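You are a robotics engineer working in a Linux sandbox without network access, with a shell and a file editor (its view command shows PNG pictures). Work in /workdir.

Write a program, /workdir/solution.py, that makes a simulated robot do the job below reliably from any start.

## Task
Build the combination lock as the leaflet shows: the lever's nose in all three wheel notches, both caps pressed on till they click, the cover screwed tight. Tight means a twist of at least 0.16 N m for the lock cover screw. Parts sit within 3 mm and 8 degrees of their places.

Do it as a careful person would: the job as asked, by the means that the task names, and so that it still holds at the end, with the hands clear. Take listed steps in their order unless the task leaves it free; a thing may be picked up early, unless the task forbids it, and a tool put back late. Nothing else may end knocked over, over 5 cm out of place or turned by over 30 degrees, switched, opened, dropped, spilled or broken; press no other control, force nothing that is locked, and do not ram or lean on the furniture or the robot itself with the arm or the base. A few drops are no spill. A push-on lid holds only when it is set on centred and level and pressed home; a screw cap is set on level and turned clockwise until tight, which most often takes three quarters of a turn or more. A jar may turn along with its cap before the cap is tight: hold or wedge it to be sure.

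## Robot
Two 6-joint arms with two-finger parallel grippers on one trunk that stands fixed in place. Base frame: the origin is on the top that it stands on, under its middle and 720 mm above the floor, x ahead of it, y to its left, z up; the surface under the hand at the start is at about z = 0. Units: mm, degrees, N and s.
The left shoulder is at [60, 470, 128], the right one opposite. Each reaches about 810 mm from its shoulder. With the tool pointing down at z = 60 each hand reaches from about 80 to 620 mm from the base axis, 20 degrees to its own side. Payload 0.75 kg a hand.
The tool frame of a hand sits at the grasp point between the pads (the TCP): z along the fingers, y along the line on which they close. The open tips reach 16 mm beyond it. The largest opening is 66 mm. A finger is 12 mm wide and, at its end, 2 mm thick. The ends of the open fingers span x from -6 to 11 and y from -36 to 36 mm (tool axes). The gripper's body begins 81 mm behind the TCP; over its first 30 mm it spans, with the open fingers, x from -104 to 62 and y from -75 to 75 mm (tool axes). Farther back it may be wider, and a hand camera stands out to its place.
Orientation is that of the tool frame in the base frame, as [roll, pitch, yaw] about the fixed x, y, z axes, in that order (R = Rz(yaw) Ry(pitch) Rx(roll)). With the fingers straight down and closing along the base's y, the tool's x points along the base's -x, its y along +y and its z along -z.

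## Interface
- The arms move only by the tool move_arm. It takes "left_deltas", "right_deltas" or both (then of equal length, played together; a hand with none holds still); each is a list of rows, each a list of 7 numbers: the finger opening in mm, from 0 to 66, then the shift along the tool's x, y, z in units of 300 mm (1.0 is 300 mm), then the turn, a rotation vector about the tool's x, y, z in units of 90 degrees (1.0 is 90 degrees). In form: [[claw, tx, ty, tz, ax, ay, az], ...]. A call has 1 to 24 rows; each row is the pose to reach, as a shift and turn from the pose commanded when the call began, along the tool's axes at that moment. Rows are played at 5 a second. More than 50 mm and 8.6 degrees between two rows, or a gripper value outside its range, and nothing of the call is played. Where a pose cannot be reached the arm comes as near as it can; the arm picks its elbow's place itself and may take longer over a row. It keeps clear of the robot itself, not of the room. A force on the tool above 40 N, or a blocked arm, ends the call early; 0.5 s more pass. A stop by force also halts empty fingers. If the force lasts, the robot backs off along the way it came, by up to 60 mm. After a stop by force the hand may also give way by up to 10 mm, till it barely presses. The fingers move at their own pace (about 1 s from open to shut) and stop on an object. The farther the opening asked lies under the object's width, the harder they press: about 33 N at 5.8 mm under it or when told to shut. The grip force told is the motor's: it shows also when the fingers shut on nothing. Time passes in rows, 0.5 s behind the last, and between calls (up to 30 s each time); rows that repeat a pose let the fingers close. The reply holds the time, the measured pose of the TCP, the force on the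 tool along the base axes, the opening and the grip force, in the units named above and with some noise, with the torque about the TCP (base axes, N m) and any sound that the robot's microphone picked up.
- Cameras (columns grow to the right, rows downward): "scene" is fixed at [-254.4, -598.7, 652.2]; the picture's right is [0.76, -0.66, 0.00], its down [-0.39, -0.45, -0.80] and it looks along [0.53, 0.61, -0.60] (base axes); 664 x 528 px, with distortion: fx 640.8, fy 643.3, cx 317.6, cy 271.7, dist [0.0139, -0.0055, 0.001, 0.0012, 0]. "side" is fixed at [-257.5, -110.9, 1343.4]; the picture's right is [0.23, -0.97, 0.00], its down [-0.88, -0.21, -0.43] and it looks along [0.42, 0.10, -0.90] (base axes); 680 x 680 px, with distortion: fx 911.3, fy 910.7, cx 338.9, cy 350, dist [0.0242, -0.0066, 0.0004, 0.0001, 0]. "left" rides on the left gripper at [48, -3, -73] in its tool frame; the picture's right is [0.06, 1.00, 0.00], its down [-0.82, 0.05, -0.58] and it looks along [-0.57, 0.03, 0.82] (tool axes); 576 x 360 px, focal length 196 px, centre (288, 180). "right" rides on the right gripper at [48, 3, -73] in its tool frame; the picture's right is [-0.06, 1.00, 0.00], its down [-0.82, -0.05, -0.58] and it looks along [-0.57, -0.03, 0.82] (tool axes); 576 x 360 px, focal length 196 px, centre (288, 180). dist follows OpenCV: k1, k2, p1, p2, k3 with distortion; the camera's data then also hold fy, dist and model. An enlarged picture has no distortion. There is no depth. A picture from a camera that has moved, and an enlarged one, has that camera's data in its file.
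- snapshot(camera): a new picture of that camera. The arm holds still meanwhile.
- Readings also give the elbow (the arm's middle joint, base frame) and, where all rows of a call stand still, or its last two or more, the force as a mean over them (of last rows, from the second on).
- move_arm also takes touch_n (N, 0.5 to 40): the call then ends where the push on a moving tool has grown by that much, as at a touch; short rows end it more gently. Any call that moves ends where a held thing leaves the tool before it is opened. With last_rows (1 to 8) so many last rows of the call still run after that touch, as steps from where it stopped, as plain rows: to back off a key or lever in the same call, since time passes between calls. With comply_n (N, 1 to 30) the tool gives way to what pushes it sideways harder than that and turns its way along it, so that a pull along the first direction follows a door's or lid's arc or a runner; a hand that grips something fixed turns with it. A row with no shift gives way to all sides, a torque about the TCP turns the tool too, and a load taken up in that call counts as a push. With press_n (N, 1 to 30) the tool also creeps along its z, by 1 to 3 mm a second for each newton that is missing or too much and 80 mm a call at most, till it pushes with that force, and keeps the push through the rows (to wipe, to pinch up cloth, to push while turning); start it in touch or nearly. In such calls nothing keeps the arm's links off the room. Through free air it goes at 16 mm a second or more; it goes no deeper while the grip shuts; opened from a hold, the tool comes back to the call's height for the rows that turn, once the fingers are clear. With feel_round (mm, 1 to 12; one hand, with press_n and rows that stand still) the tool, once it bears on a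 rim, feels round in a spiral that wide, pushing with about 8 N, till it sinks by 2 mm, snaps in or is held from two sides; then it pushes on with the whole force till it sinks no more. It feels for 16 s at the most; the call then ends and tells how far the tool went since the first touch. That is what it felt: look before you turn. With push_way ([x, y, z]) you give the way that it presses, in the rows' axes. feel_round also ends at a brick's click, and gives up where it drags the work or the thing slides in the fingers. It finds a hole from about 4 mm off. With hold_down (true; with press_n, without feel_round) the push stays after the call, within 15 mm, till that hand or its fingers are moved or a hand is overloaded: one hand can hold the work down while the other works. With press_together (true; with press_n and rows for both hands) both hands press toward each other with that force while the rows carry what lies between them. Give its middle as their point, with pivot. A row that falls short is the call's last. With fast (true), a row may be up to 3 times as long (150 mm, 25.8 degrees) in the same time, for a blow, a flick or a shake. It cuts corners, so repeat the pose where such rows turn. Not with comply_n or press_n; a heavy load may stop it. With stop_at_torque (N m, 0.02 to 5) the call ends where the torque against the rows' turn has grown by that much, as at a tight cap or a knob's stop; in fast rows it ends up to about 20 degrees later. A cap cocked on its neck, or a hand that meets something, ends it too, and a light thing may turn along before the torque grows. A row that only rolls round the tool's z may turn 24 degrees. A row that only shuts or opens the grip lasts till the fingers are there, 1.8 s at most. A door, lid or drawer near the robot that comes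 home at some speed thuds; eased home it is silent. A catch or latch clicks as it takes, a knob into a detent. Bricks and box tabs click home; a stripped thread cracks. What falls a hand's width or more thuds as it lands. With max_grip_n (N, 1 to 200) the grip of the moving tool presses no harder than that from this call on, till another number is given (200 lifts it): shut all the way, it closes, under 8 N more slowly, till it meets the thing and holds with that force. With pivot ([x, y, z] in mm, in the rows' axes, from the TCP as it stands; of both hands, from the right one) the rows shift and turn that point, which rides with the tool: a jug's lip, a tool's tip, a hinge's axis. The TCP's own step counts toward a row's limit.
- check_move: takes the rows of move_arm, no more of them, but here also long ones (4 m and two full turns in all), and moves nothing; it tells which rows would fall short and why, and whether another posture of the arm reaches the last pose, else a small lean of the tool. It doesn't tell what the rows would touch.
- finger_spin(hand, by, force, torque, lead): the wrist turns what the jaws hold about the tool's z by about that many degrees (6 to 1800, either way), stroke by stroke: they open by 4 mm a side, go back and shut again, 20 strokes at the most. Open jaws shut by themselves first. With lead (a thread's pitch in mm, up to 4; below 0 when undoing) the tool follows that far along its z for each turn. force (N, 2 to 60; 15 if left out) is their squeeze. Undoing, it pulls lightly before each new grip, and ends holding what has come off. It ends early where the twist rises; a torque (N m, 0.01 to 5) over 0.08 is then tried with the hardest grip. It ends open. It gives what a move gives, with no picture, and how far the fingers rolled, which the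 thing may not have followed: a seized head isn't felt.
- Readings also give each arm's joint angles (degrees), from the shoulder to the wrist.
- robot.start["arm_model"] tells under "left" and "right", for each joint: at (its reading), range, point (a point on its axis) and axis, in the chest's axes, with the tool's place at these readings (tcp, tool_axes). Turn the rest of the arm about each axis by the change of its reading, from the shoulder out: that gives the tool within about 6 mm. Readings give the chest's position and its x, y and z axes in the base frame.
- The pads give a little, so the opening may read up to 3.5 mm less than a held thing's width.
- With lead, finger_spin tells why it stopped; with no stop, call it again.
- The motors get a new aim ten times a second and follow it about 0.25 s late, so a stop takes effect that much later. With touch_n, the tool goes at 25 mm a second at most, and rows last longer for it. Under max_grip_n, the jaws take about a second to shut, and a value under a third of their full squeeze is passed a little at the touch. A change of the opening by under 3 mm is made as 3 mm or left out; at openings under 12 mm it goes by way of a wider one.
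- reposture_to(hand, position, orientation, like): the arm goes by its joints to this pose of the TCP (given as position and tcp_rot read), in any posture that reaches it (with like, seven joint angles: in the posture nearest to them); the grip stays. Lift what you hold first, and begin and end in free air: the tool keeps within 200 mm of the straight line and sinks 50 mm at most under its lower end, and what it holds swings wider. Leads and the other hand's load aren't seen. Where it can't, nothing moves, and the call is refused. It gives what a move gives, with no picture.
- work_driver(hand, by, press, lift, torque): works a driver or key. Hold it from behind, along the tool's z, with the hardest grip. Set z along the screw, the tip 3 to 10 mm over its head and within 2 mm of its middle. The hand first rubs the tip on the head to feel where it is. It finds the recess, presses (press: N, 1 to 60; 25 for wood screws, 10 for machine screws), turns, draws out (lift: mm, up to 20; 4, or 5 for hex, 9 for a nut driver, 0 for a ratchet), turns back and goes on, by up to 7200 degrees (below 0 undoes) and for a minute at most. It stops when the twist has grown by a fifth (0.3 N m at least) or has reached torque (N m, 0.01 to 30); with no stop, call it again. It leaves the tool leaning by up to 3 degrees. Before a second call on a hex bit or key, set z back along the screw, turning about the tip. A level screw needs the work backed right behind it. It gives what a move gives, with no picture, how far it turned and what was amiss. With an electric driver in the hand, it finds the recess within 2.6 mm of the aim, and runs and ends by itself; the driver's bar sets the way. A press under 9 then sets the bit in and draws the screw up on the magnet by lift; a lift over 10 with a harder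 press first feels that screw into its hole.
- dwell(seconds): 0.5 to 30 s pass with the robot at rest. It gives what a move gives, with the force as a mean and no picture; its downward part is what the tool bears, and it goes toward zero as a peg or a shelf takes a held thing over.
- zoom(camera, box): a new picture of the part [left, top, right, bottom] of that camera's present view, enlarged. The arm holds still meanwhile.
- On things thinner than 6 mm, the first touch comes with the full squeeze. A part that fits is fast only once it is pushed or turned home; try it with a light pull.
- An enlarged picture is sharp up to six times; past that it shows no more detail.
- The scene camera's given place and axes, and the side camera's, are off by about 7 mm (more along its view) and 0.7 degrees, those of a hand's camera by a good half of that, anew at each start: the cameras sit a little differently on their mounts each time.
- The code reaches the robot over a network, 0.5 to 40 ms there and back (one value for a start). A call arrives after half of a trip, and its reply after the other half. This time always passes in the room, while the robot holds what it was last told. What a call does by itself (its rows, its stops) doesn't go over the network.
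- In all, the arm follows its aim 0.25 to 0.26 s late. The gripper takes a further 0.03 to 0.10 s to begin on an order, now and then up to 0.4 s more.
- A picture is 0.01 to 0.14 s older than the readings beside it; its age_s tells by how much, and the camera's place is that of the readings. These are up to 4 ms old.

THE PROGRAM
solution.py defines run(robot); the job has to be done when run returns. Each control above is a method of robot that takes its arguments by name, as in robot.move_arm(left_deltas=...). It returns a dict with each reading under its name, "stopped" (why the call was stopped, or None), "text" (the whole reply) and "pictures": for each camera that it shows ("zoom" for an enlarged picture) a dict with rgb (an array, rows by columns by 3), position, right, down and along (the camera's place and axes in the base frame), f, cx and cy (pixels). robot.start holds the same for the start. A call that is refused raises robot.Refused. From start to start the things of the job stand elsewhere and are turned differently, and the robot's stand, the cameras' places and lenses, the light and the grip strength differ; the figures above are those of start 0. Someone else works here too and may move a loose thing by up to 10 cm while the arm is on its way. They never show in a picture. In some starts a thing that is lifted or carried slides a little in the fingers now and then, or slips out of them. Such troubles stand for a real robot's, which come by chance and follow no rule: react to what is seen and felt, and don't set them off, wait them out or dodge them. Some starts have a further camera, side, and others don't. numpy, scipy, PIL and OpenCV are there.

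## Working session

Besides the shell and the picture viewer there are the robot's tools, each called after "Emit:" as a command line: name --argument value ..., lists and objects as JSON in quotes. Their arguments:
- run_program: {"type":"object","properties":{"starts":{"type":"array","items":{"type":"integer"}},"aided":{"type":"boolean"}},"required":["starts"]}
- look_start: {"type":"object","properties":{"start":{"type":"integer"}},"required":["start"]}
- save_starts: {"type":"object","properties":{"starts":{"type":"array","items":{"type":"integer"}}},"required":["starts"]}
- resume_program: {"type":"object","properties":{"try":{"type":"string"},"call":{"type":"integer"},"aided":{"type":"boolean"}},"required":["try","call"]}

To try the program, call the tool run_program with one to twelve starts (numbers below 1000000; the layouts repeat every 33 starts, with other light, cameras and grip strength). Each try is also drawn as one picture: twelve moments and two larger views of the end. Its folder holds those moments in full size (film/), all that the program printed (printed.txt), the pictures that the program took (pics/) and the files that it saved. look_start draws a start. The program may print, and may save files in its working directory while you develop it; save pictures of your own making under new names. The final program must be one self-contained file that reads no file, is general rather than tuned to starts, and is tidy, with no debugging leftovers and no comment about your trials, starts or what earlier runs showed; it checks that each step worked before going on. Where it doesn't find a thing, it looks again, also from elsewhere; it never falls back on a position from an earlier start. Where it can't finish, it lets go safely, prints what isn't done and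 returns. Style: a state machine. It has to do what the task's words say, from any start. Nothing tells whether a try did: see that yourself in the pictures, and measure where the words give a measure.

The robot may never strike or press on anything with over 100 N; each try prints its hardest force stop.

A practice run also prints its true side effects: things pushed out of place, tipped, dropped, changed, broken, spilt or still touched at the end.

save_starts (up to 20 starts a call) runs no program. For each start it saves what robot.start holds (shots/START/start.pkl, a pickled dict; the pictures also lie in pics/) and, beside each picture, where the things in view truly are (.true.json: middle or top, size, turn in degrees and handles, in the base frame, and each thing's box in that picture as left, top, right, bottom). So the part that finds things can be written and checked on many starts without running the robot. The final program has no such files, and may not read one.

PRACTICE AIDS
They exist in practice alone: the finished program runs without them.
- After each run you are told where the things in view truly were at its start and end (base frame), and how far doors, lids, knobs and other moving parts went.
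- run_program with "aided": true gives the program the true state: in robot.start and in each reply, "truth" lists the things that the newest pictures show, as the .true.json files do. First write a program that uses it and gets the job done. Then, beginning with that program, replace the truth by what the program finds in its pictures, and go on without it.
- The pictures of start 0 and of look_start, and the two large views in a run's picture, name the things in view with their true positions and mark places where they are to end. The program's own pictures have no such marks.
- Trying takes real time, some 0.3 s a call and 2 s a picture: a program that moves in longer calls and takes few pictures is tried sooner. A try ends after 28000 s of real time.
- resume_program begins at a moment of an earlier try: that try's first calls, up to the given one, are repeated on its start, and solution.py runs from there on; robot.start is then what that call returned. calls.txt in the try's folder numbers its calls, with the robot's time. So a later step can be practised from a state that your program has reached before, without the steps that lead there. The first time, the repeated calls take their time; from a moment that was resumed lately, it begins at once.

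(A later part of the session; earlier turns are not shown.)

```bash
cd /workdir; cat src/80_job.py
```

```text
# ---------------------------------------------------------------- the job

NUDGES = [(-1.3, 0), (1.3, 0), (0, 1.3), (0, -1.3), (0, 0), (-2.6, 0), (2.6, 0),
          (-1.5, 1.8), (1.5, -1.8), (-1.5, -1.8), (1.5, 1.8)]
TIGHT_TORQUE, DRIVER_PUSH, SCREW_HEAD, MAX_TROUBLES = 0.33, 13.0, (0, 0, 4.1), 12


class Job(Handling):
    """The state machine: every state is a method that returns the next one.

    To begin:       survey, choose
    To pick up:     plan, (look_closer), (preview), approach, grasp, (set_down and choose again)
    To fit a part:  align, enter, (peck), insert or press or push_in and run_down, inspect, choose
    To tighten:     hand_over, aim_driver, engage, tighten, hand_back, set_down, choose, finish
    After trouble:  (put_back), clear, survey
    """

    def __init__(self, robot):
        super().__init__(robot)
        self.slack_screws = [part for part in self.bench.parts if part.kind is screw]
        self.driver_home = self.fetch = None
        self.shunned, self.troubles = [], []
        self.laps = self.pecks = self.rounds = self.clicks = 0
        self.tries = Counter()
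        self.over_seat = self.looked_closer = False

    def run(self, state):
        while state:
            try:
                if checkpoint(self, state): break #dev
                state = state()
            except Exception as trouble:    # whatever went wrong, the hands have to back out safely
                note_trouble(state, trouble) #dev
                state = self.recover(state, trouble)
        self.report()

    def recover(self, failed, trouble):
        """The state to go on with after a step has failed."""
        self.troubles.append(str(trouble))
        if self.move:
            self.shunned += [pose @ self.move.grip for pose in (self.move.start, self.move.goal)]
        if len(self.troubles) > MAX_TROUBLES + 4:
            return None
        if failed == self.inspect:
            self.part.leads = [(self.lock @ self.part.seat @ shift(*self.part.shape.middle))[:2, 3]]
            return self.look_closer
        return self.clear if self.held is None or failed == self.put_back else self.put_back

    def count(self, step, most):
        """Give up on a step that keeps coming round."""
        self.tries[step] += 1
        if self.tries[step] > most:
            raise Trouble(f'too many tries to {step} the {self.part.name}')

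    def report(self):
        """Print what is not done, if anything."""
        undone = [f'fit the {part.name}' for part in self.bench.parts if not part.fitted]
        undone += [f'tighten {part.name}' for part in self.slack_screws]
        if self.driver_home is not None and not self.driver_is_home():
            undone.append('put the screwdriver back')
        if undone:
            print(f'Not done: {", ".join(undone)}. The last trouble: {self.troubles[-1]}.')
        else:
            print('The lock is built.')

    def driver_is_home(self):
        pose = self.bench.driver.pose
        return pose is not None and (norm(apply(pose, DRIVER.middle) - apply(self.driver_home, DRIVER.middle)) < 20
                                     and angle_between(pose[:3, Z], self.driver_home[:3, Z]) < 12)

    # ------------------------------------------------------------ finding things

    def survey(self):
        """Photograph the bench with both hands, calibrate them and find all things."""
        views = []
        self.laps += 1
        self.move = None
        for arm in self.arms:
            self.park(self.partner(arm))
            arm.opening, arm.mount = WIDE_OPEN, arm.told_mount
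            arm.regain_step()
            box = (SURVEY_BOX * np.tile(arm.frame, 2)).astype(int).tolist()
            for joints in survey_postures(arm, self.laps - 1):
                if not arm.follow(([joints], 40)):
                    raise Trouble('the arm was stopped during the survey')
                views.append(View(arm, self.link.call('zoom', camera=arm.side, box=box)['pictures']['zoom']))
            arm.follow(([arm.inverse(parking(arm))], 40))
        error = calibrate(self.arms, views)
        note('CAL', error, [arm.offset for arm in self.arms], [pose_step(shift(*-arm.shoulder) @ arm.stand) for arm in self.arms]) #dev
        if error > 1.5:
            raise Trouble('the cameras could not be calibrated')
        self.bench.take_stock(Survey(views), self.part)
        edge_maps.cache_clear()
        self.tries.clear()
        return self.choose

    def choose(self):
        """Take the next part of the leaflet, and the screwdriver after the last."""
        part = next((part for part in self.bench.parts if not part.fitted), self.bench.driver)
        if part is not self.part:
            self.part, self.shunned, self.clicks = part, [], self.link.clicks
            self.tries.clear()
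        if not self.slack_screws and self.driver_is_home():
            return self.finish
        return self.plan

    def plan(self):
        """Choose arm and grip, and a place to set the part down if no one grip takes it all the way."""
        part, bench, finishers = self.part, self.bench, self.arms
        self.move = None
        if part.pose is None:
            return self.look_closer
        self.count('plan for', 10)
        if part is not bench.driver:
            goal = self.lock @ part.target
        elif self.slack_screws:
            finishers = [max(self.arms, key=lambda arm: norm(arm.shoulder - bench.lock.middle))]
            goal = shift(300, 0, 210) @ rot(Z, 90 * finishers[0].sign) @ rot(Y, 60) @ shift(z=-120)
        else:
            goal = self.driver_home
        hides_lock = part.kind is cover and norm(part.middle - bench.lock.middle) < 80
        awkward = hides_lock or part.kind.leans(part.pose)
        for trim, lift in ((0, 0), (8, 0.8), (16, 1.6)):    # a flat part may seem to lie a little below its floor
            self.space = bench.space(part, trim)
            self.space.shunned = self.shunned
            task = self.space, self.arms, finishers, part.kind, shift(z=lift) @ part.pose, goal, awkward
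            move = plan_move(*task, [])
            if move.cost > 2 * MOVE_COST:
                move = plan_move(*task, self.stations())
            if np.isfinite(move.cost):
                break
        else:
            if not self.looked_closer:
                part.leads.insert(0, part.middle[:2])
                return self.look_closer
            raise Trouble(f'no grip leads the {part.name} to its place')
        self.move, part.pose = move, shift(z=-lift) @ move.start
        m = move; note('PLAN', part.name, m.arm.side, round(m.cost, 1), 'final' if m.final else m.goal[:3, 3], 'tilts', [round(float(angle_between((p @ m.grip)[:3, 2], -UP))) for p in (m.start, m.goal)], m.arm.inverse(m.start @ m.grip).round(), m.arm.inverse(m.goal @ m.grip).round(), 'pt', inv(m.grip)[:3, 3]) #dev
        self.park(self.partner(move.arm))
        return self.preview if part.kind is cover and move.final else self.approach

    def preview(self):
        """Sight the lock from where the cover will go on, since the cover will hide it."""
        seat = inv(self.lock) @ self.move.goal
        self.hover(self.arm, shift(z=HOVER) @ self.move.goal @ self.move.grip, jaw_opening(self.move.width))
        self.sight_lock()
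        self.move.goal = self.lock @ seat
        return self.approach

    def approach(self):
        """Bring the open hand over the part and see exactly how it lies."""
        part, move = self.part, self.move
        self.hover(self.arm, shift(z=HOVER) @ part.pose @ move.grip, jaw_opening(move.width))
        view = look(self.arm, part.shape, part.pose, 10)
        spread = (3, 3, 0.7, 0.3, 0.3, 4)
        found = fit(part.shape, part.pose, [view], spread, 2.5, others=self.others)
        note('AT', part.name, round(found.score, 2), found.seen) #dev
        if part.kind in HOLLOW_KINDS:
            flipped = fit(part.shape, found.pose @ part.shape.flip, [view], spread, 1.5, others=self.others)
            note('  hollow', round(hollowness(part.shape, found.pose, [view], self.others), 2), 'flipped', round(flipped.score, 2), round(part.pose[2, 2], 1)) #dev
            if flipped.score - found.score > 0.3 * hollowness(part.shape, found.pose, [view], self.others) + 0.02:
                part.pose = flipped.pose
                return self.plan
        if found.score < (0.25 if self.looked_closer else 0.42):
            part.leads.insert(0, part.middle[:2])
            return self.look_closer
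        part.pose = found.pose
        return self.grasp

    def look_closer(self):
        """Go to the next spot where the part may be, and look at it from several sides."""
        part, bench, views = self.part, self.bench, []
        part.pose = self.move = None
        if not part.leads:
            raise Trouble(f'the {part.name} is not to be seen')
        spot = part.leads.pop(0)
        self.space = bench.space()
        point = np.r_[spot, min(self.space.height[map_cells(spot)], 85) + 5]
        arm, tools = max(((arm, self.space.vantages(arm, point)) for arm in self.arms),
                         key=lambda option: len(option[1]) - norm(option[0].shoulder - point) / 1000)
        self.park(self.partner(arm))
        arm.opening = WIDE_OPEN
        for tool in tools:
            self.travel(arm, tool)
            views.append(take_view(arm, point + (part.shape.radius + 25) * STAR))
        self.looked_closer = bench.identify(part, spot, views)
        return self.plan

    # ------------------------------------------------------------ picking and placing

    def grasp(self):
        """Shut the fingers on the part, check their opening and lift it."""
        part, move, arm = self.part, self.move, self.arm
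        grasp = part.pose @ move.grip
        clear = apply(part.pose, part.shape.corners)[:, Z].max() - apply(grasp, (0, 0, FINGER_TIP))[Z] + 3
        arm.land(grasp, 1.3, clear, tries=3)
        arm.grip(0)
        miss = apply(inv(arm.pose), grasp[:3, 3]) * (1, 0, 1)
        note('  grip', arm.read('grip_width'), arm.read('grip_force'), 'miss', miss) #dev
        if not -6 < arm.read('grip_width') - move.width < 1.5:
            raise Trouble(f'the fingers did not close on the {part.name} as they should')
        self.held = self.gripped = shift(*miss) @ inv(move.grip)
        self.looked_closer = False
        if part.kind is driver and self.driver_home is None:
            self.driver_home = part.pose
        self.rise(arm, HOVER)
        if move.final and part.kind is not driver:
            return self.align
        return self.hand_over if move.final and self.slack_screws else self.set_down

    def set_down(self):
        """Lay the part on the bench and see how it has come to lie."""
        part, move, arm = self.part, self.move, self.arm
        self.carry(shift(z=24) @ move.goal)
        arm.land(shift(z=9) @ move.goal @ inv(self.held), 2.0, tries=2)
        corners = apply(move.goal, part.shape.corners)
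        part.pose = shift(z=min(self.space.height[map_cells(corners)].max() - corners[:, Z].min(), 0)) @ move.goal
        tool = part.pose @ inv(self.held)
        arm.go(shift(z=1 + self.least_lift(shift(z=1) @ tool, 4)) @ tool, 3)
        self.let_go()
        if part.kind.leans(part.pose):
            part.leads = [part.middle[:2]]
            return self.look_closer
        view = look(arm, part.shape, part.pose, 15)
        found = likeliest([fit(part.shape, part.pose, [view], (reach, reach, 0.3, 0.3, 0.3, 8), reach,
                               others=self.others) for reach in (2.5, 7)])
        note('DOWN', part.name, round(found.score, 2)) #dev
        part.pose, part.leads = found.pose, []
        return self.choose

    # ------------------------------------------------------------ fitting a part

    def align(self):
        """Carry the part over its seat and measure both from there."""
        part = self.part
        self.seat = shift(z=-part.drop) @ inv(self.lock) @ self.move.goal
        self.nudge, self.pecks, self.rounds, self.felt_home = np.zeros(2), 0, 0, False
        self.carry(shift(z=part.entry + 26) @ self.lock @ self.seat)
        self.over_seat = True
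        self.arm.land(self.home(part.entry + 12), 1.0, tries=1)
        self.sight_held()
        return self.enter

    def enter(self):
        """Bring the part onto its pin or into its hole."""
        part = self.part
        self.arm.land(self.home(part.entry + 3), 0.8)
        if not self.lower(part.entry - 5) and self.height() > part.entry - 2:
            return self.peck
        return {post_cap: self.press, lever_cap: self.press, screw: self.push_in}.get(part.kind, self.insert)

    def peck(self):
        """Lift off the rim and aim a little to the side."""
        arm = self.arm
        arm.go(self.home(self.part.entry + 12), 6)
        if self.pecks == (5 if self.part.kind is screw else len(NUDGES)):    # touches tip a screw in the fingers
            raise Trouble(f'the {self.part.name} does not find its way in')
        if not arm.in_step:
            arm.regain_step()
        self.sight_held()
        self.nudge = apply(rot(Z, heading(arm.pose[:3, X])), (*NUDGES[self.pecks], 0))[:2]
        self.pecks += 1
        note('  PECK', self.nudge) #dev
        return self.enter

    def press(self):
        """Push a cap on until it clicks."""
        for depth in (1, 4, 7, 10, 13):
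            if self.link.clicks == self.clicks:
                self.lower(-depth)
        if self.link.clicks == self.clicks:
            return self.peck
        self.arm.go(self.home(self.height()), 5)
        self.let_go()
        return self.inspect

    def push_in(self):
        """Push a screw down its hole until it stands on the thread."""
        self.nudge = np.zeros(2)
        for height in self.part.drop - np.array([2, 5, 8, 11]):
            self.lower(height)
            if self.height() > height + 5:
                break
        if self.height() > self.part.drop + 3:
            return self.peck
        self.arm.go(self.home(self.height() - 1), 3)
        self.let_go()
        return self.run_down

    def insert(self):
        """Take the part down as far as the fingers can follow it."""
        part = self.part
        lowest = self.least_lift(self.home(), part.drop + 1)
        beyond = 12 if part.kind is cover else 4    # the arm springs up as the lock takes the cover's weight
        for height in np.r_[np.arange(self.height() - 8, lowest + 2, -8), lowest]:
            if not (self.lower(height, beyond) or self.wiggle(beyond) and self.lower(height, beyond)):
                break
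        if self.height() > lowest + 10:
            return self.peck
        self.felt_home = self.height() < 2.5
        self.let_go()
        return self.inspect

    def run_down(self):
        """Turn the standing screw in with the fingertips, stroke by stroke."""
        opening, choices = jaw_opening(11), []
        self.over_seat, self.rounds = True, self.rounds + 1
        tools = rot(Z, np.arange(0, 360, 5)) @ shift(z=FINGER_TIP + 0.7) @ DOWN @ shift(x=-1)
        for arm in self.arms:
            rolls = np.nan_to_num(arm.inverse(self.lock @ self.part.seat @ tools)[:, 5], nan=999)
            tool = tools[abs(rolls + 150 * arm.sign).argmin()]
            cost = self.space.posture_cost(arm, shift(z=np.array([0, 45])) @ self.lock @ self.part.seat @ tool).max()
            choices.append((cost + (arm is not self.arm), arm, tool))
        _, arm, tool = min(choices, key=lambda choice: choice[0])
        self.move.arm = arm
        self.park(self.partner(arm))
        self.hover(arm, shift(z=30) @ self.lock @ self.part.seat @ tool, opening)
        self.sight_seated()
        arm.land(self.lock @ self.part.seat @ tool, 0.7, clear=12)
        for _ in range(8):
            if arm.grip(0) < 7 or not arm.roll(300 * arm.sign):
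                break   # the fingers have slid off the head, as they do once it is seated
            note('  stroke', arm.read('grip_width'), arm.read('torque'), (arm.pose @ inv(tool))[:3, 3] - (self.lock @ self.part.seat)[:3, 3]) #dev
            arm.grip(opening)
            arm.roll(-300 * arm.sign)
        self.let_go()
        return self.inspect

    def inspect(self):
        """See how the part sits in the lock; take it again if it sits wrong."""
        part = self.part
        self.over_seat = False
        view, height = self.sight_seated()
        if part.kind is screw and self.rounds < (3 if height > 3 else 1):
            return self.run_down
        if part.kind is wheel:
            part.pose = find_notch(part.pose, view, self.others)
        if not self.sits_well(height):
            part.pose = shift(z=-np.clip(height, 0, 2)) @ part.pose
            return self.plan
        if part.kind is bolt:
            self.follow_bolt(view)
        part.fitted = True
        self.bench.place_lock(self.lock)
        return self.choose

    def sits_well(self, height):
        """A cap must have clicked; other parts must be down on their seats and turned the right way."""
        kind = self.part.kind
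        if kind in (post_cap, lever_cap):
            return self.link.clicks > self.clicks
        turn = pose_step(inv(self.lock @ self.seat) @ self.part.pose)[3:]
        note('TURN', turn, 'height', round(height, 1), self.felt_home) #dev
        return (height < (6 if self.felt_home or kind is screw else 4)
                and (kind.round or abs(turn[Z]) < (2.5 if kind is wheel else 4))
                and (kind is not cover or norm(turn[:2]) < 1.3))

    def follow_bolt(self, view):
        """The lever and its cap go where the bolt's pin really is."""
        found = fit(BOLT, self.lock @ self.part.seat, [view], (0.7, 0.7, 0.05, 0.02, 0.02, 1), 1.5, others=self.others)
        change = inv(self.lock) @ found.pose @ inv(self.part.seat)
        note('BOLT', pose_step(inv(self.lock @ self.part.seat) @ found.pose)) #dev
        for rider in self.bench.parts:
            if rider.kind in (bolt, lever, lever_cap):
                rider.seat = shift(*apply(change, rider.seat[:3, 3]) - rider.seat[:3, 3]) @ rider.seat

    # ------------------------------------------------------------ the screwdriver

    def hand_over(self):
        """Pass the screwdriver to the hand that will hold it from behind."""
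        move, taker = self.move, self.partner(self.arm)
        self.fetch = move
        self.present(move.goal)
        grips = rot(Z, np.array([90, 270])) @ AXIAL_GRIP
        grip = grips[np.nanargmin(abs(taker.inverse(move.goal @ grips)[:, 5]))]
        self.take_over(Move(taker, move.goal, move.goal, grip, HANDLE_WIDTH), 100)
        return self.aim_driver

    def aim_driver(self):
        """Bring the tip over the head of the next screw."""
        arm, target = self.arm, self.slack_screws[0]
        head = apply(target.pose, SCREW_HEAD)
        pose = self.driving_pose(head)
        self.carry(shift(z=24) @ pose)
        arm.land(shift(z=10) @ pose @ inv(self.held), 1.0, tries=1)
        view = take_view(arm, head + 22 * STAR)
        self.sight_driver(view)
        found = fit(SCREW, target.pose, [view], (2, 2, 0.3, 0.1, 0.1, 0.1), 2.5, others=self.bench.others())
        note('  tip in hand', self.held[:3, 3] - self.gripped[:3, 3], 'head', round(found.score, 2), found.pose[:3, 3] - target.pose[:3, 3]) #dev
        target.pose = found.pose
        return self.engage

    def engage(self):
        """Press the tip into the head. An early touch shows that the tip is farther from the camera than it looked."""
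        self.count('aim', 16)
        arm, head = self.arm, apply(self.slack_screws[0].pose, SCREW_HEAD)
        pose, trim = self.driving_pose(head), arm.trim.copy()
        note('  lean', angle_between(pose[:3, 2], UP)) #dev
        arm.land(shift(z=5) @ pose @ inv(self.held), 0.8)
        arm.go(shift(z=-1) @ pose @ inv(self.held), 3)
        note('  on', (arm.pose @ self.held)[:3, 3] - head, arm.read('wrist_force')) #dev
        arm.go(shift(z=-3) @ pose @ inv(self.held), 1, DRIVER_PUSH)
        note('  in', (arm.pose @ self.held)[:3, 3] - head, arm.read('wrist_force')) #dev
        take_view(arm, head + 14 * STAR) #dev
        early = (arm.pose @ self.held)[Z, 3] - head[Z] - 1.5
        if early < 3:
            return self.tighten
        ray = self.held[:3, 3] - arm.mount[:3, 3]
        self.held, arm.trim = shift(*ray * early / ray[Z]) @ self.held, trim
        arm.go(shift(z=12) @ pose @ inv(self.held), 4)
        return self.engage

    def tighten(self):
        """Turn the screw until the torque rises, or as far as the wrist goes."""
        arm, head = self.arm, apply(self.slack_screws[0].pose, SCREW_HEAD)
        pose = self.driving_pose(head)
        joints = arm.inverse(shift(z=-3) @ pose @ rot(Z, -np.arange(4, 280, 4)) @ inv(self.held))
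        if arm.send([arm.command_for(row, DRIVER_PUSH) for row in joints], stop_at_torque=TIGHT_TORQUE):
            arm.aim = joints[-1]
        stalled = 'torque' in (self.link.reading['stopped'] or '')
        tip = (arm.pose @ self.held)[:3, 3] - head
        note('TIGHTEN', stalled, tip, 'turned', arm.joints[5] - joints[0, 5], self.link.reading['stopped']) #dev
        take_view(arm, head + 14 * STAR) #dev
        self.check_hold()
        arm.go(shift(z=16) @ arm.pose, 4)
        if stalled and norm(tip[:2]) < 7 and tip[Z] < 3:
            self.slack_screws.pop(0)
        return self.aim_driver if self.slack_screws else self.hand_back

    def hand_back(self):
        """Give the screwdriver back to the hand that fetched it."""
        self.rise(self.arm, 20)
        self.present(self.move.start)
        slid = np.clip((self.gripped - self.held)[Z, 3], 0, 6)  # the fingers of the two hands must not meet
        fetch = self.fetch
        self.take_over(Move(fetch.arm, fetch.start, fetch.start, shift(z=-slid) @ fetch.grip, fetch.width), 70)
        return self.set_down

    # ------------------------------------------------------------ backing out and ending

    def put_back(self):
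        """After a failed step, set down what is still in the fingers."""
        self.arm.grip(0)
        if self.holding():
            self.over_seat = False
            if self.move.width == HANDLE_WIDTH:
                self.hand_back()
            else:
                self.rise(self.arm, max(self.part.mouth + 8 - self.underside(), 0))
            self.move.goal = plan_retreat(self.space, self.move, self.part.kind, self.stations())
            self.set_down()
        return self.clear

    def clear(self):
        """Let go, and lift both hands away for a new look."""
        if self.move:
            if self.holding():
                self.feel_down()
            self.let_go()
            if self.over_seat:
                return self.inspect
        for arm in self.arms:
            self.rise(arm, max(170 - arm.pose[Z, 3], 0))
            arm.regain_step()
            try:
                self.park(arm)
            except Trouble:
                arm.follow(([arm.inverse(parking(arm))], 25))
        return self.survey if len(self.troubles) < MAX_TROUBLES else None

    def finish(self):
        """Take both hands clear of the lock."""
        self.space = self.bench.space()
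        for arm in self.arms:
            self.park(arm)


def run(robot):
    job = Job(robot)
    job.run(job.survey)
```

```bash
cd /workdir; cat src/60_space.py; cat src/75_handling.py
```

```text
# ---------------------------------------------------------------- free space and planning in it

CELL, MAP_CORNER, MAP_SHAPE = 1.5, np.array([-150.0, -570.0]), (560, 880)
LEVELS = np.r_[0:30:2, 30:102:3, 102:200:12, 230, 600]
HOVER, MOVE_COST = 45.0, 3.0
BEST_UPWARD = np.array([0.12, 0, -1])   # in tool axes: a slight lean puts the camera more nearly overhead


def map_cells(points):
    cells = np.clip(np.rint((points[..., :2] - MAP_CORNER) / CELL), 0, np.subtract(MAP_SHAPE, 1)).astype(int)
    return cells[..., 0], cells[..., 1]


def draw_solids(things):
    """A height map of (shape, pose) pairs."""
    height = np.zeros(MAP_SHAPE, np.float32)
    solids = [apply(pose, solid) for shape, pose in things for solid in shape.solids]
    for solid in sorted(solids, key=lambda corners: corners[:, Z].max()):
        outline = cv2.convexHull(np.rint(16 * (solid[:, 1::-1] - MAP_CORNER[::-1]) / CELL).astype(np.int32))
        cv2.fillConvexPoly(height, outline, float(solid[:, Z].max()), shift=4)
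    return height


def reshaped(mask, operation, deep, wide):
    """A mask on the map, opened, closed or grown with an oval of this size."""
    oval = cv2.getStructuringElement(cv2.MORPH_ELLIPSE, (int(wide / CELL) | 1, int(deep / CELL) | 1))
    return cv2.morphologyEx(mask.astype(np.uint8), operation, oval)


def footprints(things, grow):
    return reshaped(draw_solids(things) > 0, cv2.MORPH_DILATE, 2 * grow + 1, 2 * grow + 1)


def robot_body():
    """The room that the robot keeps free round its mast and shoulders."""
    shape = Shape(50.0)
    for radius, top in ((56, 70), (38, 110), (20, 590)):
        shape.lathe((radius, 0), (radius, top))
    for side, (radius, top) in product((-1, 1), ((118, 80), (88, 130), (50, 190))):
        shape.lathe((radius, 0), (radius, top), at=(60, 470 * side))
    return shape, np.eye(4)


def lattice(near, far, counts):
    """Points that fill the block between two four-cornered sections."""
    u, v, w = (t[:, None] for t in grid(*[np.linspace(0, 1, count) for count in counts]))
    a, b, c, d = near[:, None] * (1 - w) + far[:, None] * w
    return (a * (1 - u) + b * u) * (1 - v) + (d * (1 - u) + c * u) * v


@lru_cache(maxsize=None)
def hand_points(opening):
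    """Points that fill the fingers and the gripper's body, in the tool's frame."""
    blocks = []
    for side in (-1, 1):
        tip, knuckle, root, _ = finger_corners(opening, side)
        blocks += [lattice(tip, knuckle, (4, 2, 10)), lattice(knuckle, root, (5, 3, 4))]
    for spans in HOUSING:
        blocks.append(np.transpose(grid(*[np.linspace(a, b, int((b - a) / 22) + 2) for a, b in spans])))
    return np.vstack(blocks)


class Space:
    """Where things stand, as heights and as the room to the side at each level."""

    def __init__(self, obstacles, things):
        self.height = np.maximum(obstacles, draw_solids([robot_body(), *things]))
        self.shunned = []   # tool poses near which something went wrong
        self.rooms = np.array([(4 * CELL * np.minimum(cv2.distanceTransform(
            (self.height <= level).astype(np.uint8), cv2.DIST_L2, 5), 42)).astype(np.uint8) for level in LEVELS])

    def room(self, points, below=0.0):
        """How far points, lowered by `below`, are from the nearest thing beside them."""
        cells, z = map_cells(points), points[..., Z] - below
        level = np.minimum(np.searchsorted(LEVELS, z), len(LEVELS) - 1)
        return np.where(z >= self.height[cells], self.rooms[level, *cells] / 4, 0)

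    def crowding(self, tools, points, margin=0.0):
        """0 where points that ride with the tool have ample room, up to 1 where little; inf where they hit."""
        back = np.maximum(FINGER_TIP - points[:, Z], 0)
        spare = self.room(apply(tools, points), 0.3 + 0.05 * back + margin) - (0.5 + 0.05 * back + margin)
        tight = (1 - spare / (4 + 0.08 * back)).max(-1, initial=0)
        return np.where(tight < 1, tight ** 2, np.inf)

    def posture_cost(self, arm, tools):
        """How awkward tool poses are for an arm; inf where it cannot take them."""
        joints = np.nan_to_num(arm.inverse(tools), nan=999)
        slack = np.minimum(joints - JOINT_LOW, JOINT_HIGH - joints)
        cost = (2 * np.clip(1 - slack / 30, 0, 1) ** 2 + (joints * [0, 0, 0, 1 / 120, 0, 1 / 250]) ** 2).sum(-1)
        elbow_room = self.room(arm.frames(joints)[0][..., :3, 3])
        return np.where((slack > 0).all(-1) & (elbow_room > 40), cost, np.inf)

    def hand_cost(self, arm, tools, openings):
        """The cost of bringing an open hand down to each of some tool poses."""
        cost = np.maximum(self.posture_cost(arm, tools), self.posture_cost(arm, shift(z=HOVER + 15) @ tools))
        for opening in set(openings):
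            rows = np.flatnonzero((openings == opening) & np.isfinite(cost))
            for chunk in np.array_split(rows, len(rows) // 500 + 1):
                cost[chunk] += 4 * self.crowding(tools[chunk], hand_points(opening))
        for pose in self.shunned:
            probes = apply(tools, 20 * np.eye(3)) - apply(pose, 20 * np.eye(3))
            cost += 2 * np.exp(-(probes ** 2).sum((1, 2)) / 300)
        return cost

    def clearings(self, count, keep_off):
        """Level, open spots between the arms where a part can be set down."""
        x, y = grid(np.arange(90, 400, 10), np.arange(-160, 260, 10))
        cells = map_cells(np.c_[x, y])
        spots = np.c_[x, y, self.height[cells]]
        level = (ndimage.minimum_filter(self.height, 41)[cells] > spots[:, Z] - 1) & (spots[:, Z] < 15)
        level &= footprints(keep_off, 25)[cells] == 0
        room = np.minimum(self.room(spots, -2), 60) + 0.5 * self.room(spots, -40)
        worth = np.where(level & (self.room(spots, -2) > 28), room - 0.3 * norm(spots[:, :2] - (130, 10), axis=1), -1e9)
        chosen = []
        while len(chosen) < count and worth.max() > -1e9:
            chosen.append(spots[worth.argmax()])
            worth[norm(spots - chosen[-1], axis=1) < 50] = -1e9
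        return chosen

    def bears(self, shape, pose):
        """Whether a thing has a level floor under it and some room round it."""
        points = apply(pose, shape.skin)
        points[:, Z] = points[:, Z].min() + 2
        return np.ptp(self.height[map_cells(points)]) < 1 and self.room(points).min() > 8

    def stations(self, kind, keep_off):
        """Poses in which a part can be let go over a clearing."""
        poses = [shift(*spot + 1.5 * UP) @ rest for spot in self.clearings(4, keep_off)
                 for rest in kind.attitudes(30, kind.topples)]
        return [pose for pose in poses if self.bears(kind.shape, pose)]

    def vantages(self, arm, point):
        """Tool poses from which the hand's camera sees a point from near by and from up to three sides."""
        tools, way, slant = camera_poses(arm, point, 180)
        cost = self.hand_cost(arm, tools, np.full(len(tools), WIDE_OPEN)) + abs(slant - 25) / 8
        chosen = []
        while len(chosen) < 3 and np.isfinite(cost.min()):
            best = cost.argmin()
            chosen.append(tools[best])
            cost[abs(wrap(way - way[best])) < 80] = np.inf
        return chosen

    def route(self, arm, T, points, heights):
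        """Waypoints to a pose, at the first of some heights that keeps the points of hand and load clear."""
        goal = arm.inverse(T)
        ends = arm.forward(np.array([arm.aim, goal]))
        probes = np.vstack([np.zeros(3), points[points[:, Z] > -10][::12]])
        middle = arm.inverse(shift(300, -150 * arm.sign, 220) @ DOWN)
        for margin, via, height in product((14, 4), ([], [middle]), heights):
            first, last = (raised(arm, end, height) for end in ends)
            path = np.array([arm.aim, first, *via, last, goal])
            if np.isnan(path).any():
                continue
            tools = arm.forward(arm.between(path, 15))
            away = norm((apply(tools, probes)[:, None] - apply(ends, probes))[..., :2], axis=-1).max(2).min(1)
            tools, margins = tools[away > 6], np.minimum(margin, 0.4 * (away[away > 6, None] - 6))
            if np.isfinite(self.crowding(tools, points, margins) + self.posture_cost(arm, tools)).all():
                return path[1:]
        raise Trouble('there is no clear way')


def camera_poses(arm, point, distance):
    """Tool poses that show a point above the fingers, with the side and the slant from which each looks."""
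    yaw, way, slant = grid(np.arange(0, 360, 15), np.arange(0, 360, 30), (8, 18, 28))
    looks = rot(Z, way) @ rot(Y, slant) @ rot(Z, yaw - way) @ DOWN @ shift(z=-distance) @ rot(Y, 10)
    return shift(*point) @ looks @ shift(*-arm.mount[:3, 3]), way, slant


def raised(arm, T, height):
    """Joints for a pose lifted to at least `height`, drawn in if the arm is too short."""
    if T[Z, 3] >= height:
        return arm.inverse(T)
    T = shift(z=height - T[Z, 3]) @ T
    wrist = apply(T, (0, 0, -HAND_LENGTH)) - arm.shoulder
    excess = max(norm(wrist[:2]) - np.sqrt(595 ** 2 - wrist[Z] ** 2), 0)
    return arm.inverse(shift(*-excess * unit(wrist[:2])) @ T)


def jaw_opening(width):
    return np.minimum(np.ceil(width + 10), WIDE_OPEN)


@dataclass
class Move:
    """One pick and place: the part's pose at both ends and the tool's pose on the part."""
    arm: Arm
    start: np.ndarray
    goal: np.ndarray
    grip: np.ndarray
    width: float
    final: bool = False
    cost: float = 0.0


def grip_costs(space, arm, kind, poses, tilt_scale):
    """For each pose of a part and each grip the least cost, and the spin of the part that gives it."""
    turned = poses[:, None] @ kind.spins
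    upward = np.einsum('psi,gij->psgj', turned[..., Z, :3], kind.grips[:, :3, :3])
    tilt, roll = angle_between(upward, -UP), 90 - angle_between(upward, np.eye(3)[Y])
    least_roll = abs(roll).min((1, 2), keepdims=True)
    pose, spin, grip = index = np.nonzero((tilt < 58) & (abs(roll) < least_roll + 8))
    cost = np.full(tilt.shape, np.inf)
    cost[index] = (space.hand_cost(arm, turned[pose, spin] @ kind.grips[grip], jaw_opening(kind.widths[grip]))
                   + (angle_between(upward[index], BEST_UPWARD) / tilt_scale) ** 2 + (roll[index] / 15) ** 2
                   + kind.costs[grip])
    return cost.min(1), cost.argmin(1)


def plan_retreat(space, move, kind, stations):
    """Where to set down a part that is in hand: on a clearing, else where it came from."""
    poses = np.array([move.start, *(station @ spin for station in stations for spin in kind.spins)])
    tools = poses @ move.grip
    cost = (angle_between(tools[:, :3, Z], -UP) / 35) ** 2
    rows = np.flatnonzero((cost < 2.7) & (abs(tools[:, Z, Y]) < 0.3))
    cost = cost[rows] + space.hand_cost(move.arm, tools[rows], np.full(len(rows), jaw_opening(move.width)))
    cost[rows == 0] += 4 * MOVE_COST
    return poses[rows[cost.argmin()]] if np.isfinite(cost).any() else move.start


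def plan_move(space, arms, finishers, kind, pose, seat, awkward, stations):
    """The first move of the cheapest chain that takes a part to its seat, by way of `stations` if need be.

    A part that lies awkwardly is better set down first.
    """
    poses = np.array([pose, *stations, seat])
    tables = []
    for arm in arms:
        loose, seated = grip_costs(space, arm, kind, poses[:-1], 35), grip_costs(space, arm, kind, poses[-1:], 14)
        tables.append([np.vstack(pair) for pair in zip(loose, seated)])
    cost, spin = map(np.array, zip(*tables))
    for a, arm in enumerate(arms):     # the farther an arm stretches, the less finely it moves
        cost[a, -1] += (norm((seat[:3, 3] - arm.shoulder)[:2]) / 500) ** 4 if arm in finishers else np.inf
    to_go = np.r_[np.full(len(poses) - 1, np.inf), 0]
    fees = MOVE_COST * np.array([1 + 3 * kind.leans(station) for station in stations])
    for _ in range(4):
        onward = cost + to_go[:, None]
        to_go[1:-1] = fees + (cost + onward.min(1, keepdims=True)).min((0, 2))[1:-1]
    onward[:, -1] += 4 * MOVE_COST * awkward
    total = MOVE_COST + cost[:, :1] + onward
    a, goal, g = np.unravel_index(total.argmin(), total.shape)
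    return Move(arms[a], poses[0] @ kind.spins[spin[a, 0, g]], poses[goal] @ kind.spins[spin[a, goal, g]],
                kind.grips[g], kind.widths[g], goal == len(poses) - 1, total[a, goal, g])


# ---------------------------------------------------------------- motions and sightings that the states share

LOW_WAYS, HIGH_WAYS = (0, 70, 110, 150, 190, 230, 270, 310), (130, 190, 230, 70, 0)
WIGGLES = [(3, 0, 0), (-3, 0, 0), (0, 1.5, 0), (0, -1.5, 0), (0, 0, 1.5), (0, 0, -1.5),
           (6, 0, 0), (-6, 0, 0), (0, 0, 0)]
STAR = np.vstack([np.eye(3), -np.eye(3)])


def look(arm, shape, pose, margin):
    """A picture that is enlarged round a thing."""
    return take_view(arm, (apply(pose, shape.corners)[:, None] + margin * STAR).reshape(-1, 3))


def likeliest(fits, lead=0.03):
    """The first of some fits, unless another is clearly better."""
    return max(fits, key=lambda found: found.score + lead * (found is fits[0]))


class Handling:
    """The arms, the bench and the part in hand."""

    def __init__(self, robot):
        self.link = Link(robot)
        self.arms = Arm(self.link, 'left'), Arm(self.link, 'right')
        self.bench = Bench()
        self.space = self.bench.space()
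        self.part = self.move = None
        self.gripped = self.held = None     # the part's pose on the tool, as taken and as last seen
        self.seat = None                    # its place in the lock, turned the way it is held
        self.nudge = np.zeros(2)
        self.felt_home = False              # whether the fingers took it all the way down

    @property
    def arm(self):
        return self.move.arm

    @property
    def lock(self):
        return self.bench.lock.pose

    @property
    def others(self):
        return self.bench.others(self.part)

    def partner(self, arm):
        return self.arms[arm is self.arms[0]]

    def travel(self, arm, T, load=None):
        """Take the hand, and the points of what it holds, to a pose by a clear way."""
        if not arm.in_step:
            arm.regain_step()
        if load is None:
            path = self.space.route(arm, T, hand_points(arm.opening), HIGH_WAYS)
        else:
            path = self.space.route(arm, T, np.vstack([hand_points(self.move.width), load]), LOW_WAYS)
        arm.trim = np.zeros(6)
        if not arm.follow((path[:1], 25), (path[1:-1], 40), (path[-1:], 18)):
            raise Trouble('the arm was stopped on its way')

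    def park(self, arm):
        if norm(arm.pose[:3, 3] - parking(arm)[:3, 3]) > 30:
            self.travel(arm, parking(arm))

    def hover(self, arm, T, opening):
        arm.opening = opening
        self.travel(arm, shift(z=14) @ T)
        arm.land(T, 1.0, tries=1)

    def rise(self, arm, height):
        T = arm.forward(arm.aim)
        if not arm.go(arm.forward(raised(arm, T, T[Z, 3] + height)), 12):
            raise Trouble('the arm was stopped while rising')

    def holding(self):
        return self.held is not None and self.arm.read('grip_width') > 2

    def check_hold(self):
        if not self.holding():
            raise Trouble(f'the {self.part.name} is not in the fingers')

    def carry(self, goal):
        self.travel(self.arm, goal @ inv(self.held), apply(self.held, self.part.shape.skin))
        self.check_hold()

    def let_go(self):
        self.held = None
        self.arm.grip(jaw_opening(self.move.width))
        self.rise(self.arm, HOVER)

    def underside(self):
        return apply(self.arm.pose @ self.held, self.part.shape.corners)[:, Z].min()

    def feel_down(self):
        """Lower what is held until it rests on something."""
        arm = self.arm
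        for _ in range(int(self.underside() / 5) + 1):
            if not arm.go(shift(z=-5) @ arm.forward(arm.aim), 5) or (arm.pose - arm.forward(arm.aim))[Z, 3] > 5:
                break

    def stations(self):
        return self.space.stations(self.part.kind, placed([self.bench.tray]))

    def least_lift(self, T, most):
        """How little above a pose the fingers have room to open."""
        lifts = np.arange(0, most + 0.1, 0.5)
        free = np.isfinite(self.space.crowding(shift(z=lifts - 0.8) @ T, hand_points(jaw_opening(self.move.width))))
        return lifts[free.argmax()] if free.any() else most

    def sight_lock(self, *views):
        """Correct the lock's place by a picture from where the hand is."""
        lid = next((part for part in self.bench.parts if part.kind is cover and part.fitted), None)
        shape, place, lift = (COVER, lid.seat, 0.05) if lid else (BASE, np.eye(4), 2)
        views = [look(self.arm, shape, self.lock @ place, 0), *views]
        others = self.others + placed([self.part])
        found = likeliest([fit(shape, self.lock @ place, views, (reach, reach, lift, 0.002, 0.002, 0.6), reach,
                               others=others, slack=0.05) for reach in (2, 6)])
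        if found.seen > 100:
            if found.score < 0.3:
                raise Trouble('the lock is not where it was')
            self.bench.place_lock(found.pose @ inv(place))

    def sight_held(self):
        """Measure how the part sits in the fingers, where it may have slid down, and where the lock is."""
        part = self.part
        part.pose = self.arm.pose @ self.held
        view = look(self.arm, part.shape, part.pose, 10)
        view.gap = self.move.width + 2
        if part.kind is not cover:
            self.sight_lock(view)
        fits = [fit(part.shape, shift(z=-slid) @ view.tool @ self.gripped, [view], (1.0, 0.15, 0.6, 0.3, 1.5, 1.5), 1.5,
                    axes=view.tool) for slid in ((0,) if part.kind is screw else (0, 3, 6))]
        found = likeliest(fits)
        if found.score < 0.4:
            found = likeliest([found, fit(part.shape, found.pose, [view], (2, 1.5, 0.6, 1, 3, 4), 3, axes=view.tool)])
        note('  HELD', pose_step(inv(view.tool) @ found.pose @ inv(self.gripped)), [round(f.score, 2) for f in fits]) #dev
        if found.score < 0.25:
            raise Trouble(f'the {part.name} sits askew in the fingers')
        self.held = inv(view.tool) @ found.pose

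    def sight_seated(self):
        """The pose of the part where it was let go in the lock, and its height over the seat."""
        part = self.part
        part.pose = self.lock @ self.seat
        view = look(self.arm, part.shape, part.pose, 10)
        if part.kind is not cover:
            self.sight_lock(view)
        seat = self.lock @ self.seat
        fits = [fit(part.shape, shift(z=high) @ seat, [view], (0.4, 0.4, 2, 1.5, 1.5, 4), 2.0, others=self.others)
                for high in (0, 4, 8)]
        found = likeliest(fits, 0.2 if self.felt_home else 0.03)
        note('SEATED', part.name, pose_step(inv(seat) @ found.pose), [round(f.score, 2) for f in fits]) #dev
        if found.score < 0.3:
            raise Trouble(f'the {part.name} is not in the lock')
        part.pose = found.pose
        return view, part.middle[Z] - apply(seat, part.shape.middle)[Z]

    def home(self, height=0.0):
        """The tool's pose with the held part over its seat."""
        return shift(*self.nudge, height) @ self.lock @ self.seat @ inv(self.held)

    def height(self):
        """How far the held part is above its seat."""
        return (self.arm.pose @ self.held - self.lock @ self.seat)[Z, 3]

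    def lower(self, height, beyond=0.0):
        """Lower the held part, aiming up to `beyond` deeper if it lags; tells whether it went along."""
        for deeper in np.arange(0, beyond + 1, 4):
            moved = self.arm.go(self.home(height - deeper), 3)
            note('  push', round(height, 1), int(deeper), self.arm.pose[:3, 3] - self.home(height)[:3, 3], self.arm.read('wrist_force'), self.arm.read('grip_width')) #dev
            self.check_hold()
            if not moved or self.height() < height + 3:
                return moved
        return False

    def wiggle(self, beyond):
        """Turn and shift the part a little while it is pushed down; tells whether it came free."""
        axis, stuck = self.lock @ self.seat, self.height()
        for turn, x, y in WIGGLES:
            self.arm.go(axis @ shift(x, y) @ rot(Z, turn) @ inv(axis) @ self.home(stuck - 3 - beyond), 2)
            note('  wiggle', turn, x, y, round(self.height() - stuck, 1), self.arm.read('wrist_force')) #dev
            if self.height() < stuck - 2.5:
                return True
        return False

    def sight_driver(self, *views):
        """Measure how the screwdriver sits in the fingers; it may have slid along its axis or sagged."""
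        views = [look(self.arm, DRIVER, self.arm.pose @ self.held, 10), *views]
        for view in views:
            view.gap = self.move.width + 2
        tool = views[0].tool
        pose = tool @ self.held
        found = likeliest([fit(DRIVER, pose @ shift(z=slid), views, (3, 1, 3, 1.5, 3, 1), 4, axes=tool, slack=0.05)
                           for slid in (0, -6, 6, 12, 18)])
        self.part.pose = fit(DRIVER, found.pose, views, (2, 1, 2, 1.5, 2, 1), 1, axes=tool, slack=0.05).pose
        note('  driver in hand', pose_step(inv(pose) @ self.part.pose), round(found.score, 2)) #dev
        self.held = inv(tool) @ self.part.pose

    def present(self, pose):
        """Hold the screwdriver out for the other hand."""
        self.carry(shift(z=14) @ pose)
        self.arm.land(pose @ inv(self.held), 2, tries=1)
        self.sight_driver()

    def take_over(self, move, back):
        """Let the other hand take the screwdriver, coming at it along its fingers from `back` away."""
        giver, taker = self.arm, move.arm
        self.space = self.bench.space()
        self.hover(taker, self.part.pose @ move.grip @ shift(z=-back), jaw_opening(move.width) + 4)
        pose = giver.pose @ self.held
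        fingers = finger_shape(round(giver.read('grip_width'), 1)), giver.pose
        view = look(taker, DRIVER, pose, 10)
        found = fit(DRIVER, pose, [view], (2, 2, 1, 1.5, 1.5, 0.01), 4, axes=pose, others=[fingers])
        note('  in giver', pose_step(inv(pose) @ found.pose), round(found.score, 2)) #dev
        grasp = found.pose @ move.grip
        reached = taker.go(grasp @ shift(z=-back), 8) and taker.go(grasp @ shift(z=-25), 8)
        taker.learn_trim(1.0)
        if not (reached and taker.go(grasp, 5) and 17 < taker.grip(0) < 36):
            taker.grip(jaw_opening(move.width) + 4)
            taker.go(grasp @ shift(z=-back), 8)
            raise Trouble('the second hand did not get hold of the screwdriver')
        giver.grip(jaw_opening(self.move.width) + 4)
        self.move, self.held, self.gripped = move, inv(move.grip), inv(move.grip)
        giver.go(giver.forward(giver.aim) @ shift(z=-100), 12)
        self.park(giver)
        self.space = self.bench.space(self.part)
        self.check_hold()

    def driving_pose(self, head):
        """The screwdriver's pose on a screw head, as upright as the arm can hold it, the wrist wound back."""
        arm = self.arm
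        for lean in np.arange(0, 15, 1.0):
            poses = shift(*head) @ rot(Z, heading(head - arm.shoulder)) @ rot(Y, -lean) @ rot(Z, np.arange(0, 360, 10))
            wound = abs(np.nan_to_num(arm.inverse(poses @ inv(self.held))[:, 5], nan=999) + 140 * arm.sign)
            pose = poses[wound.argmin()]
            if np.isfinite(self.space.posture_cost(arm, shift(z=np.array([0, 24])) @ pose @ inv(self.held))).all():
                return pose
        raise Trouble('a screw is out of reach for the screwdriver')
```

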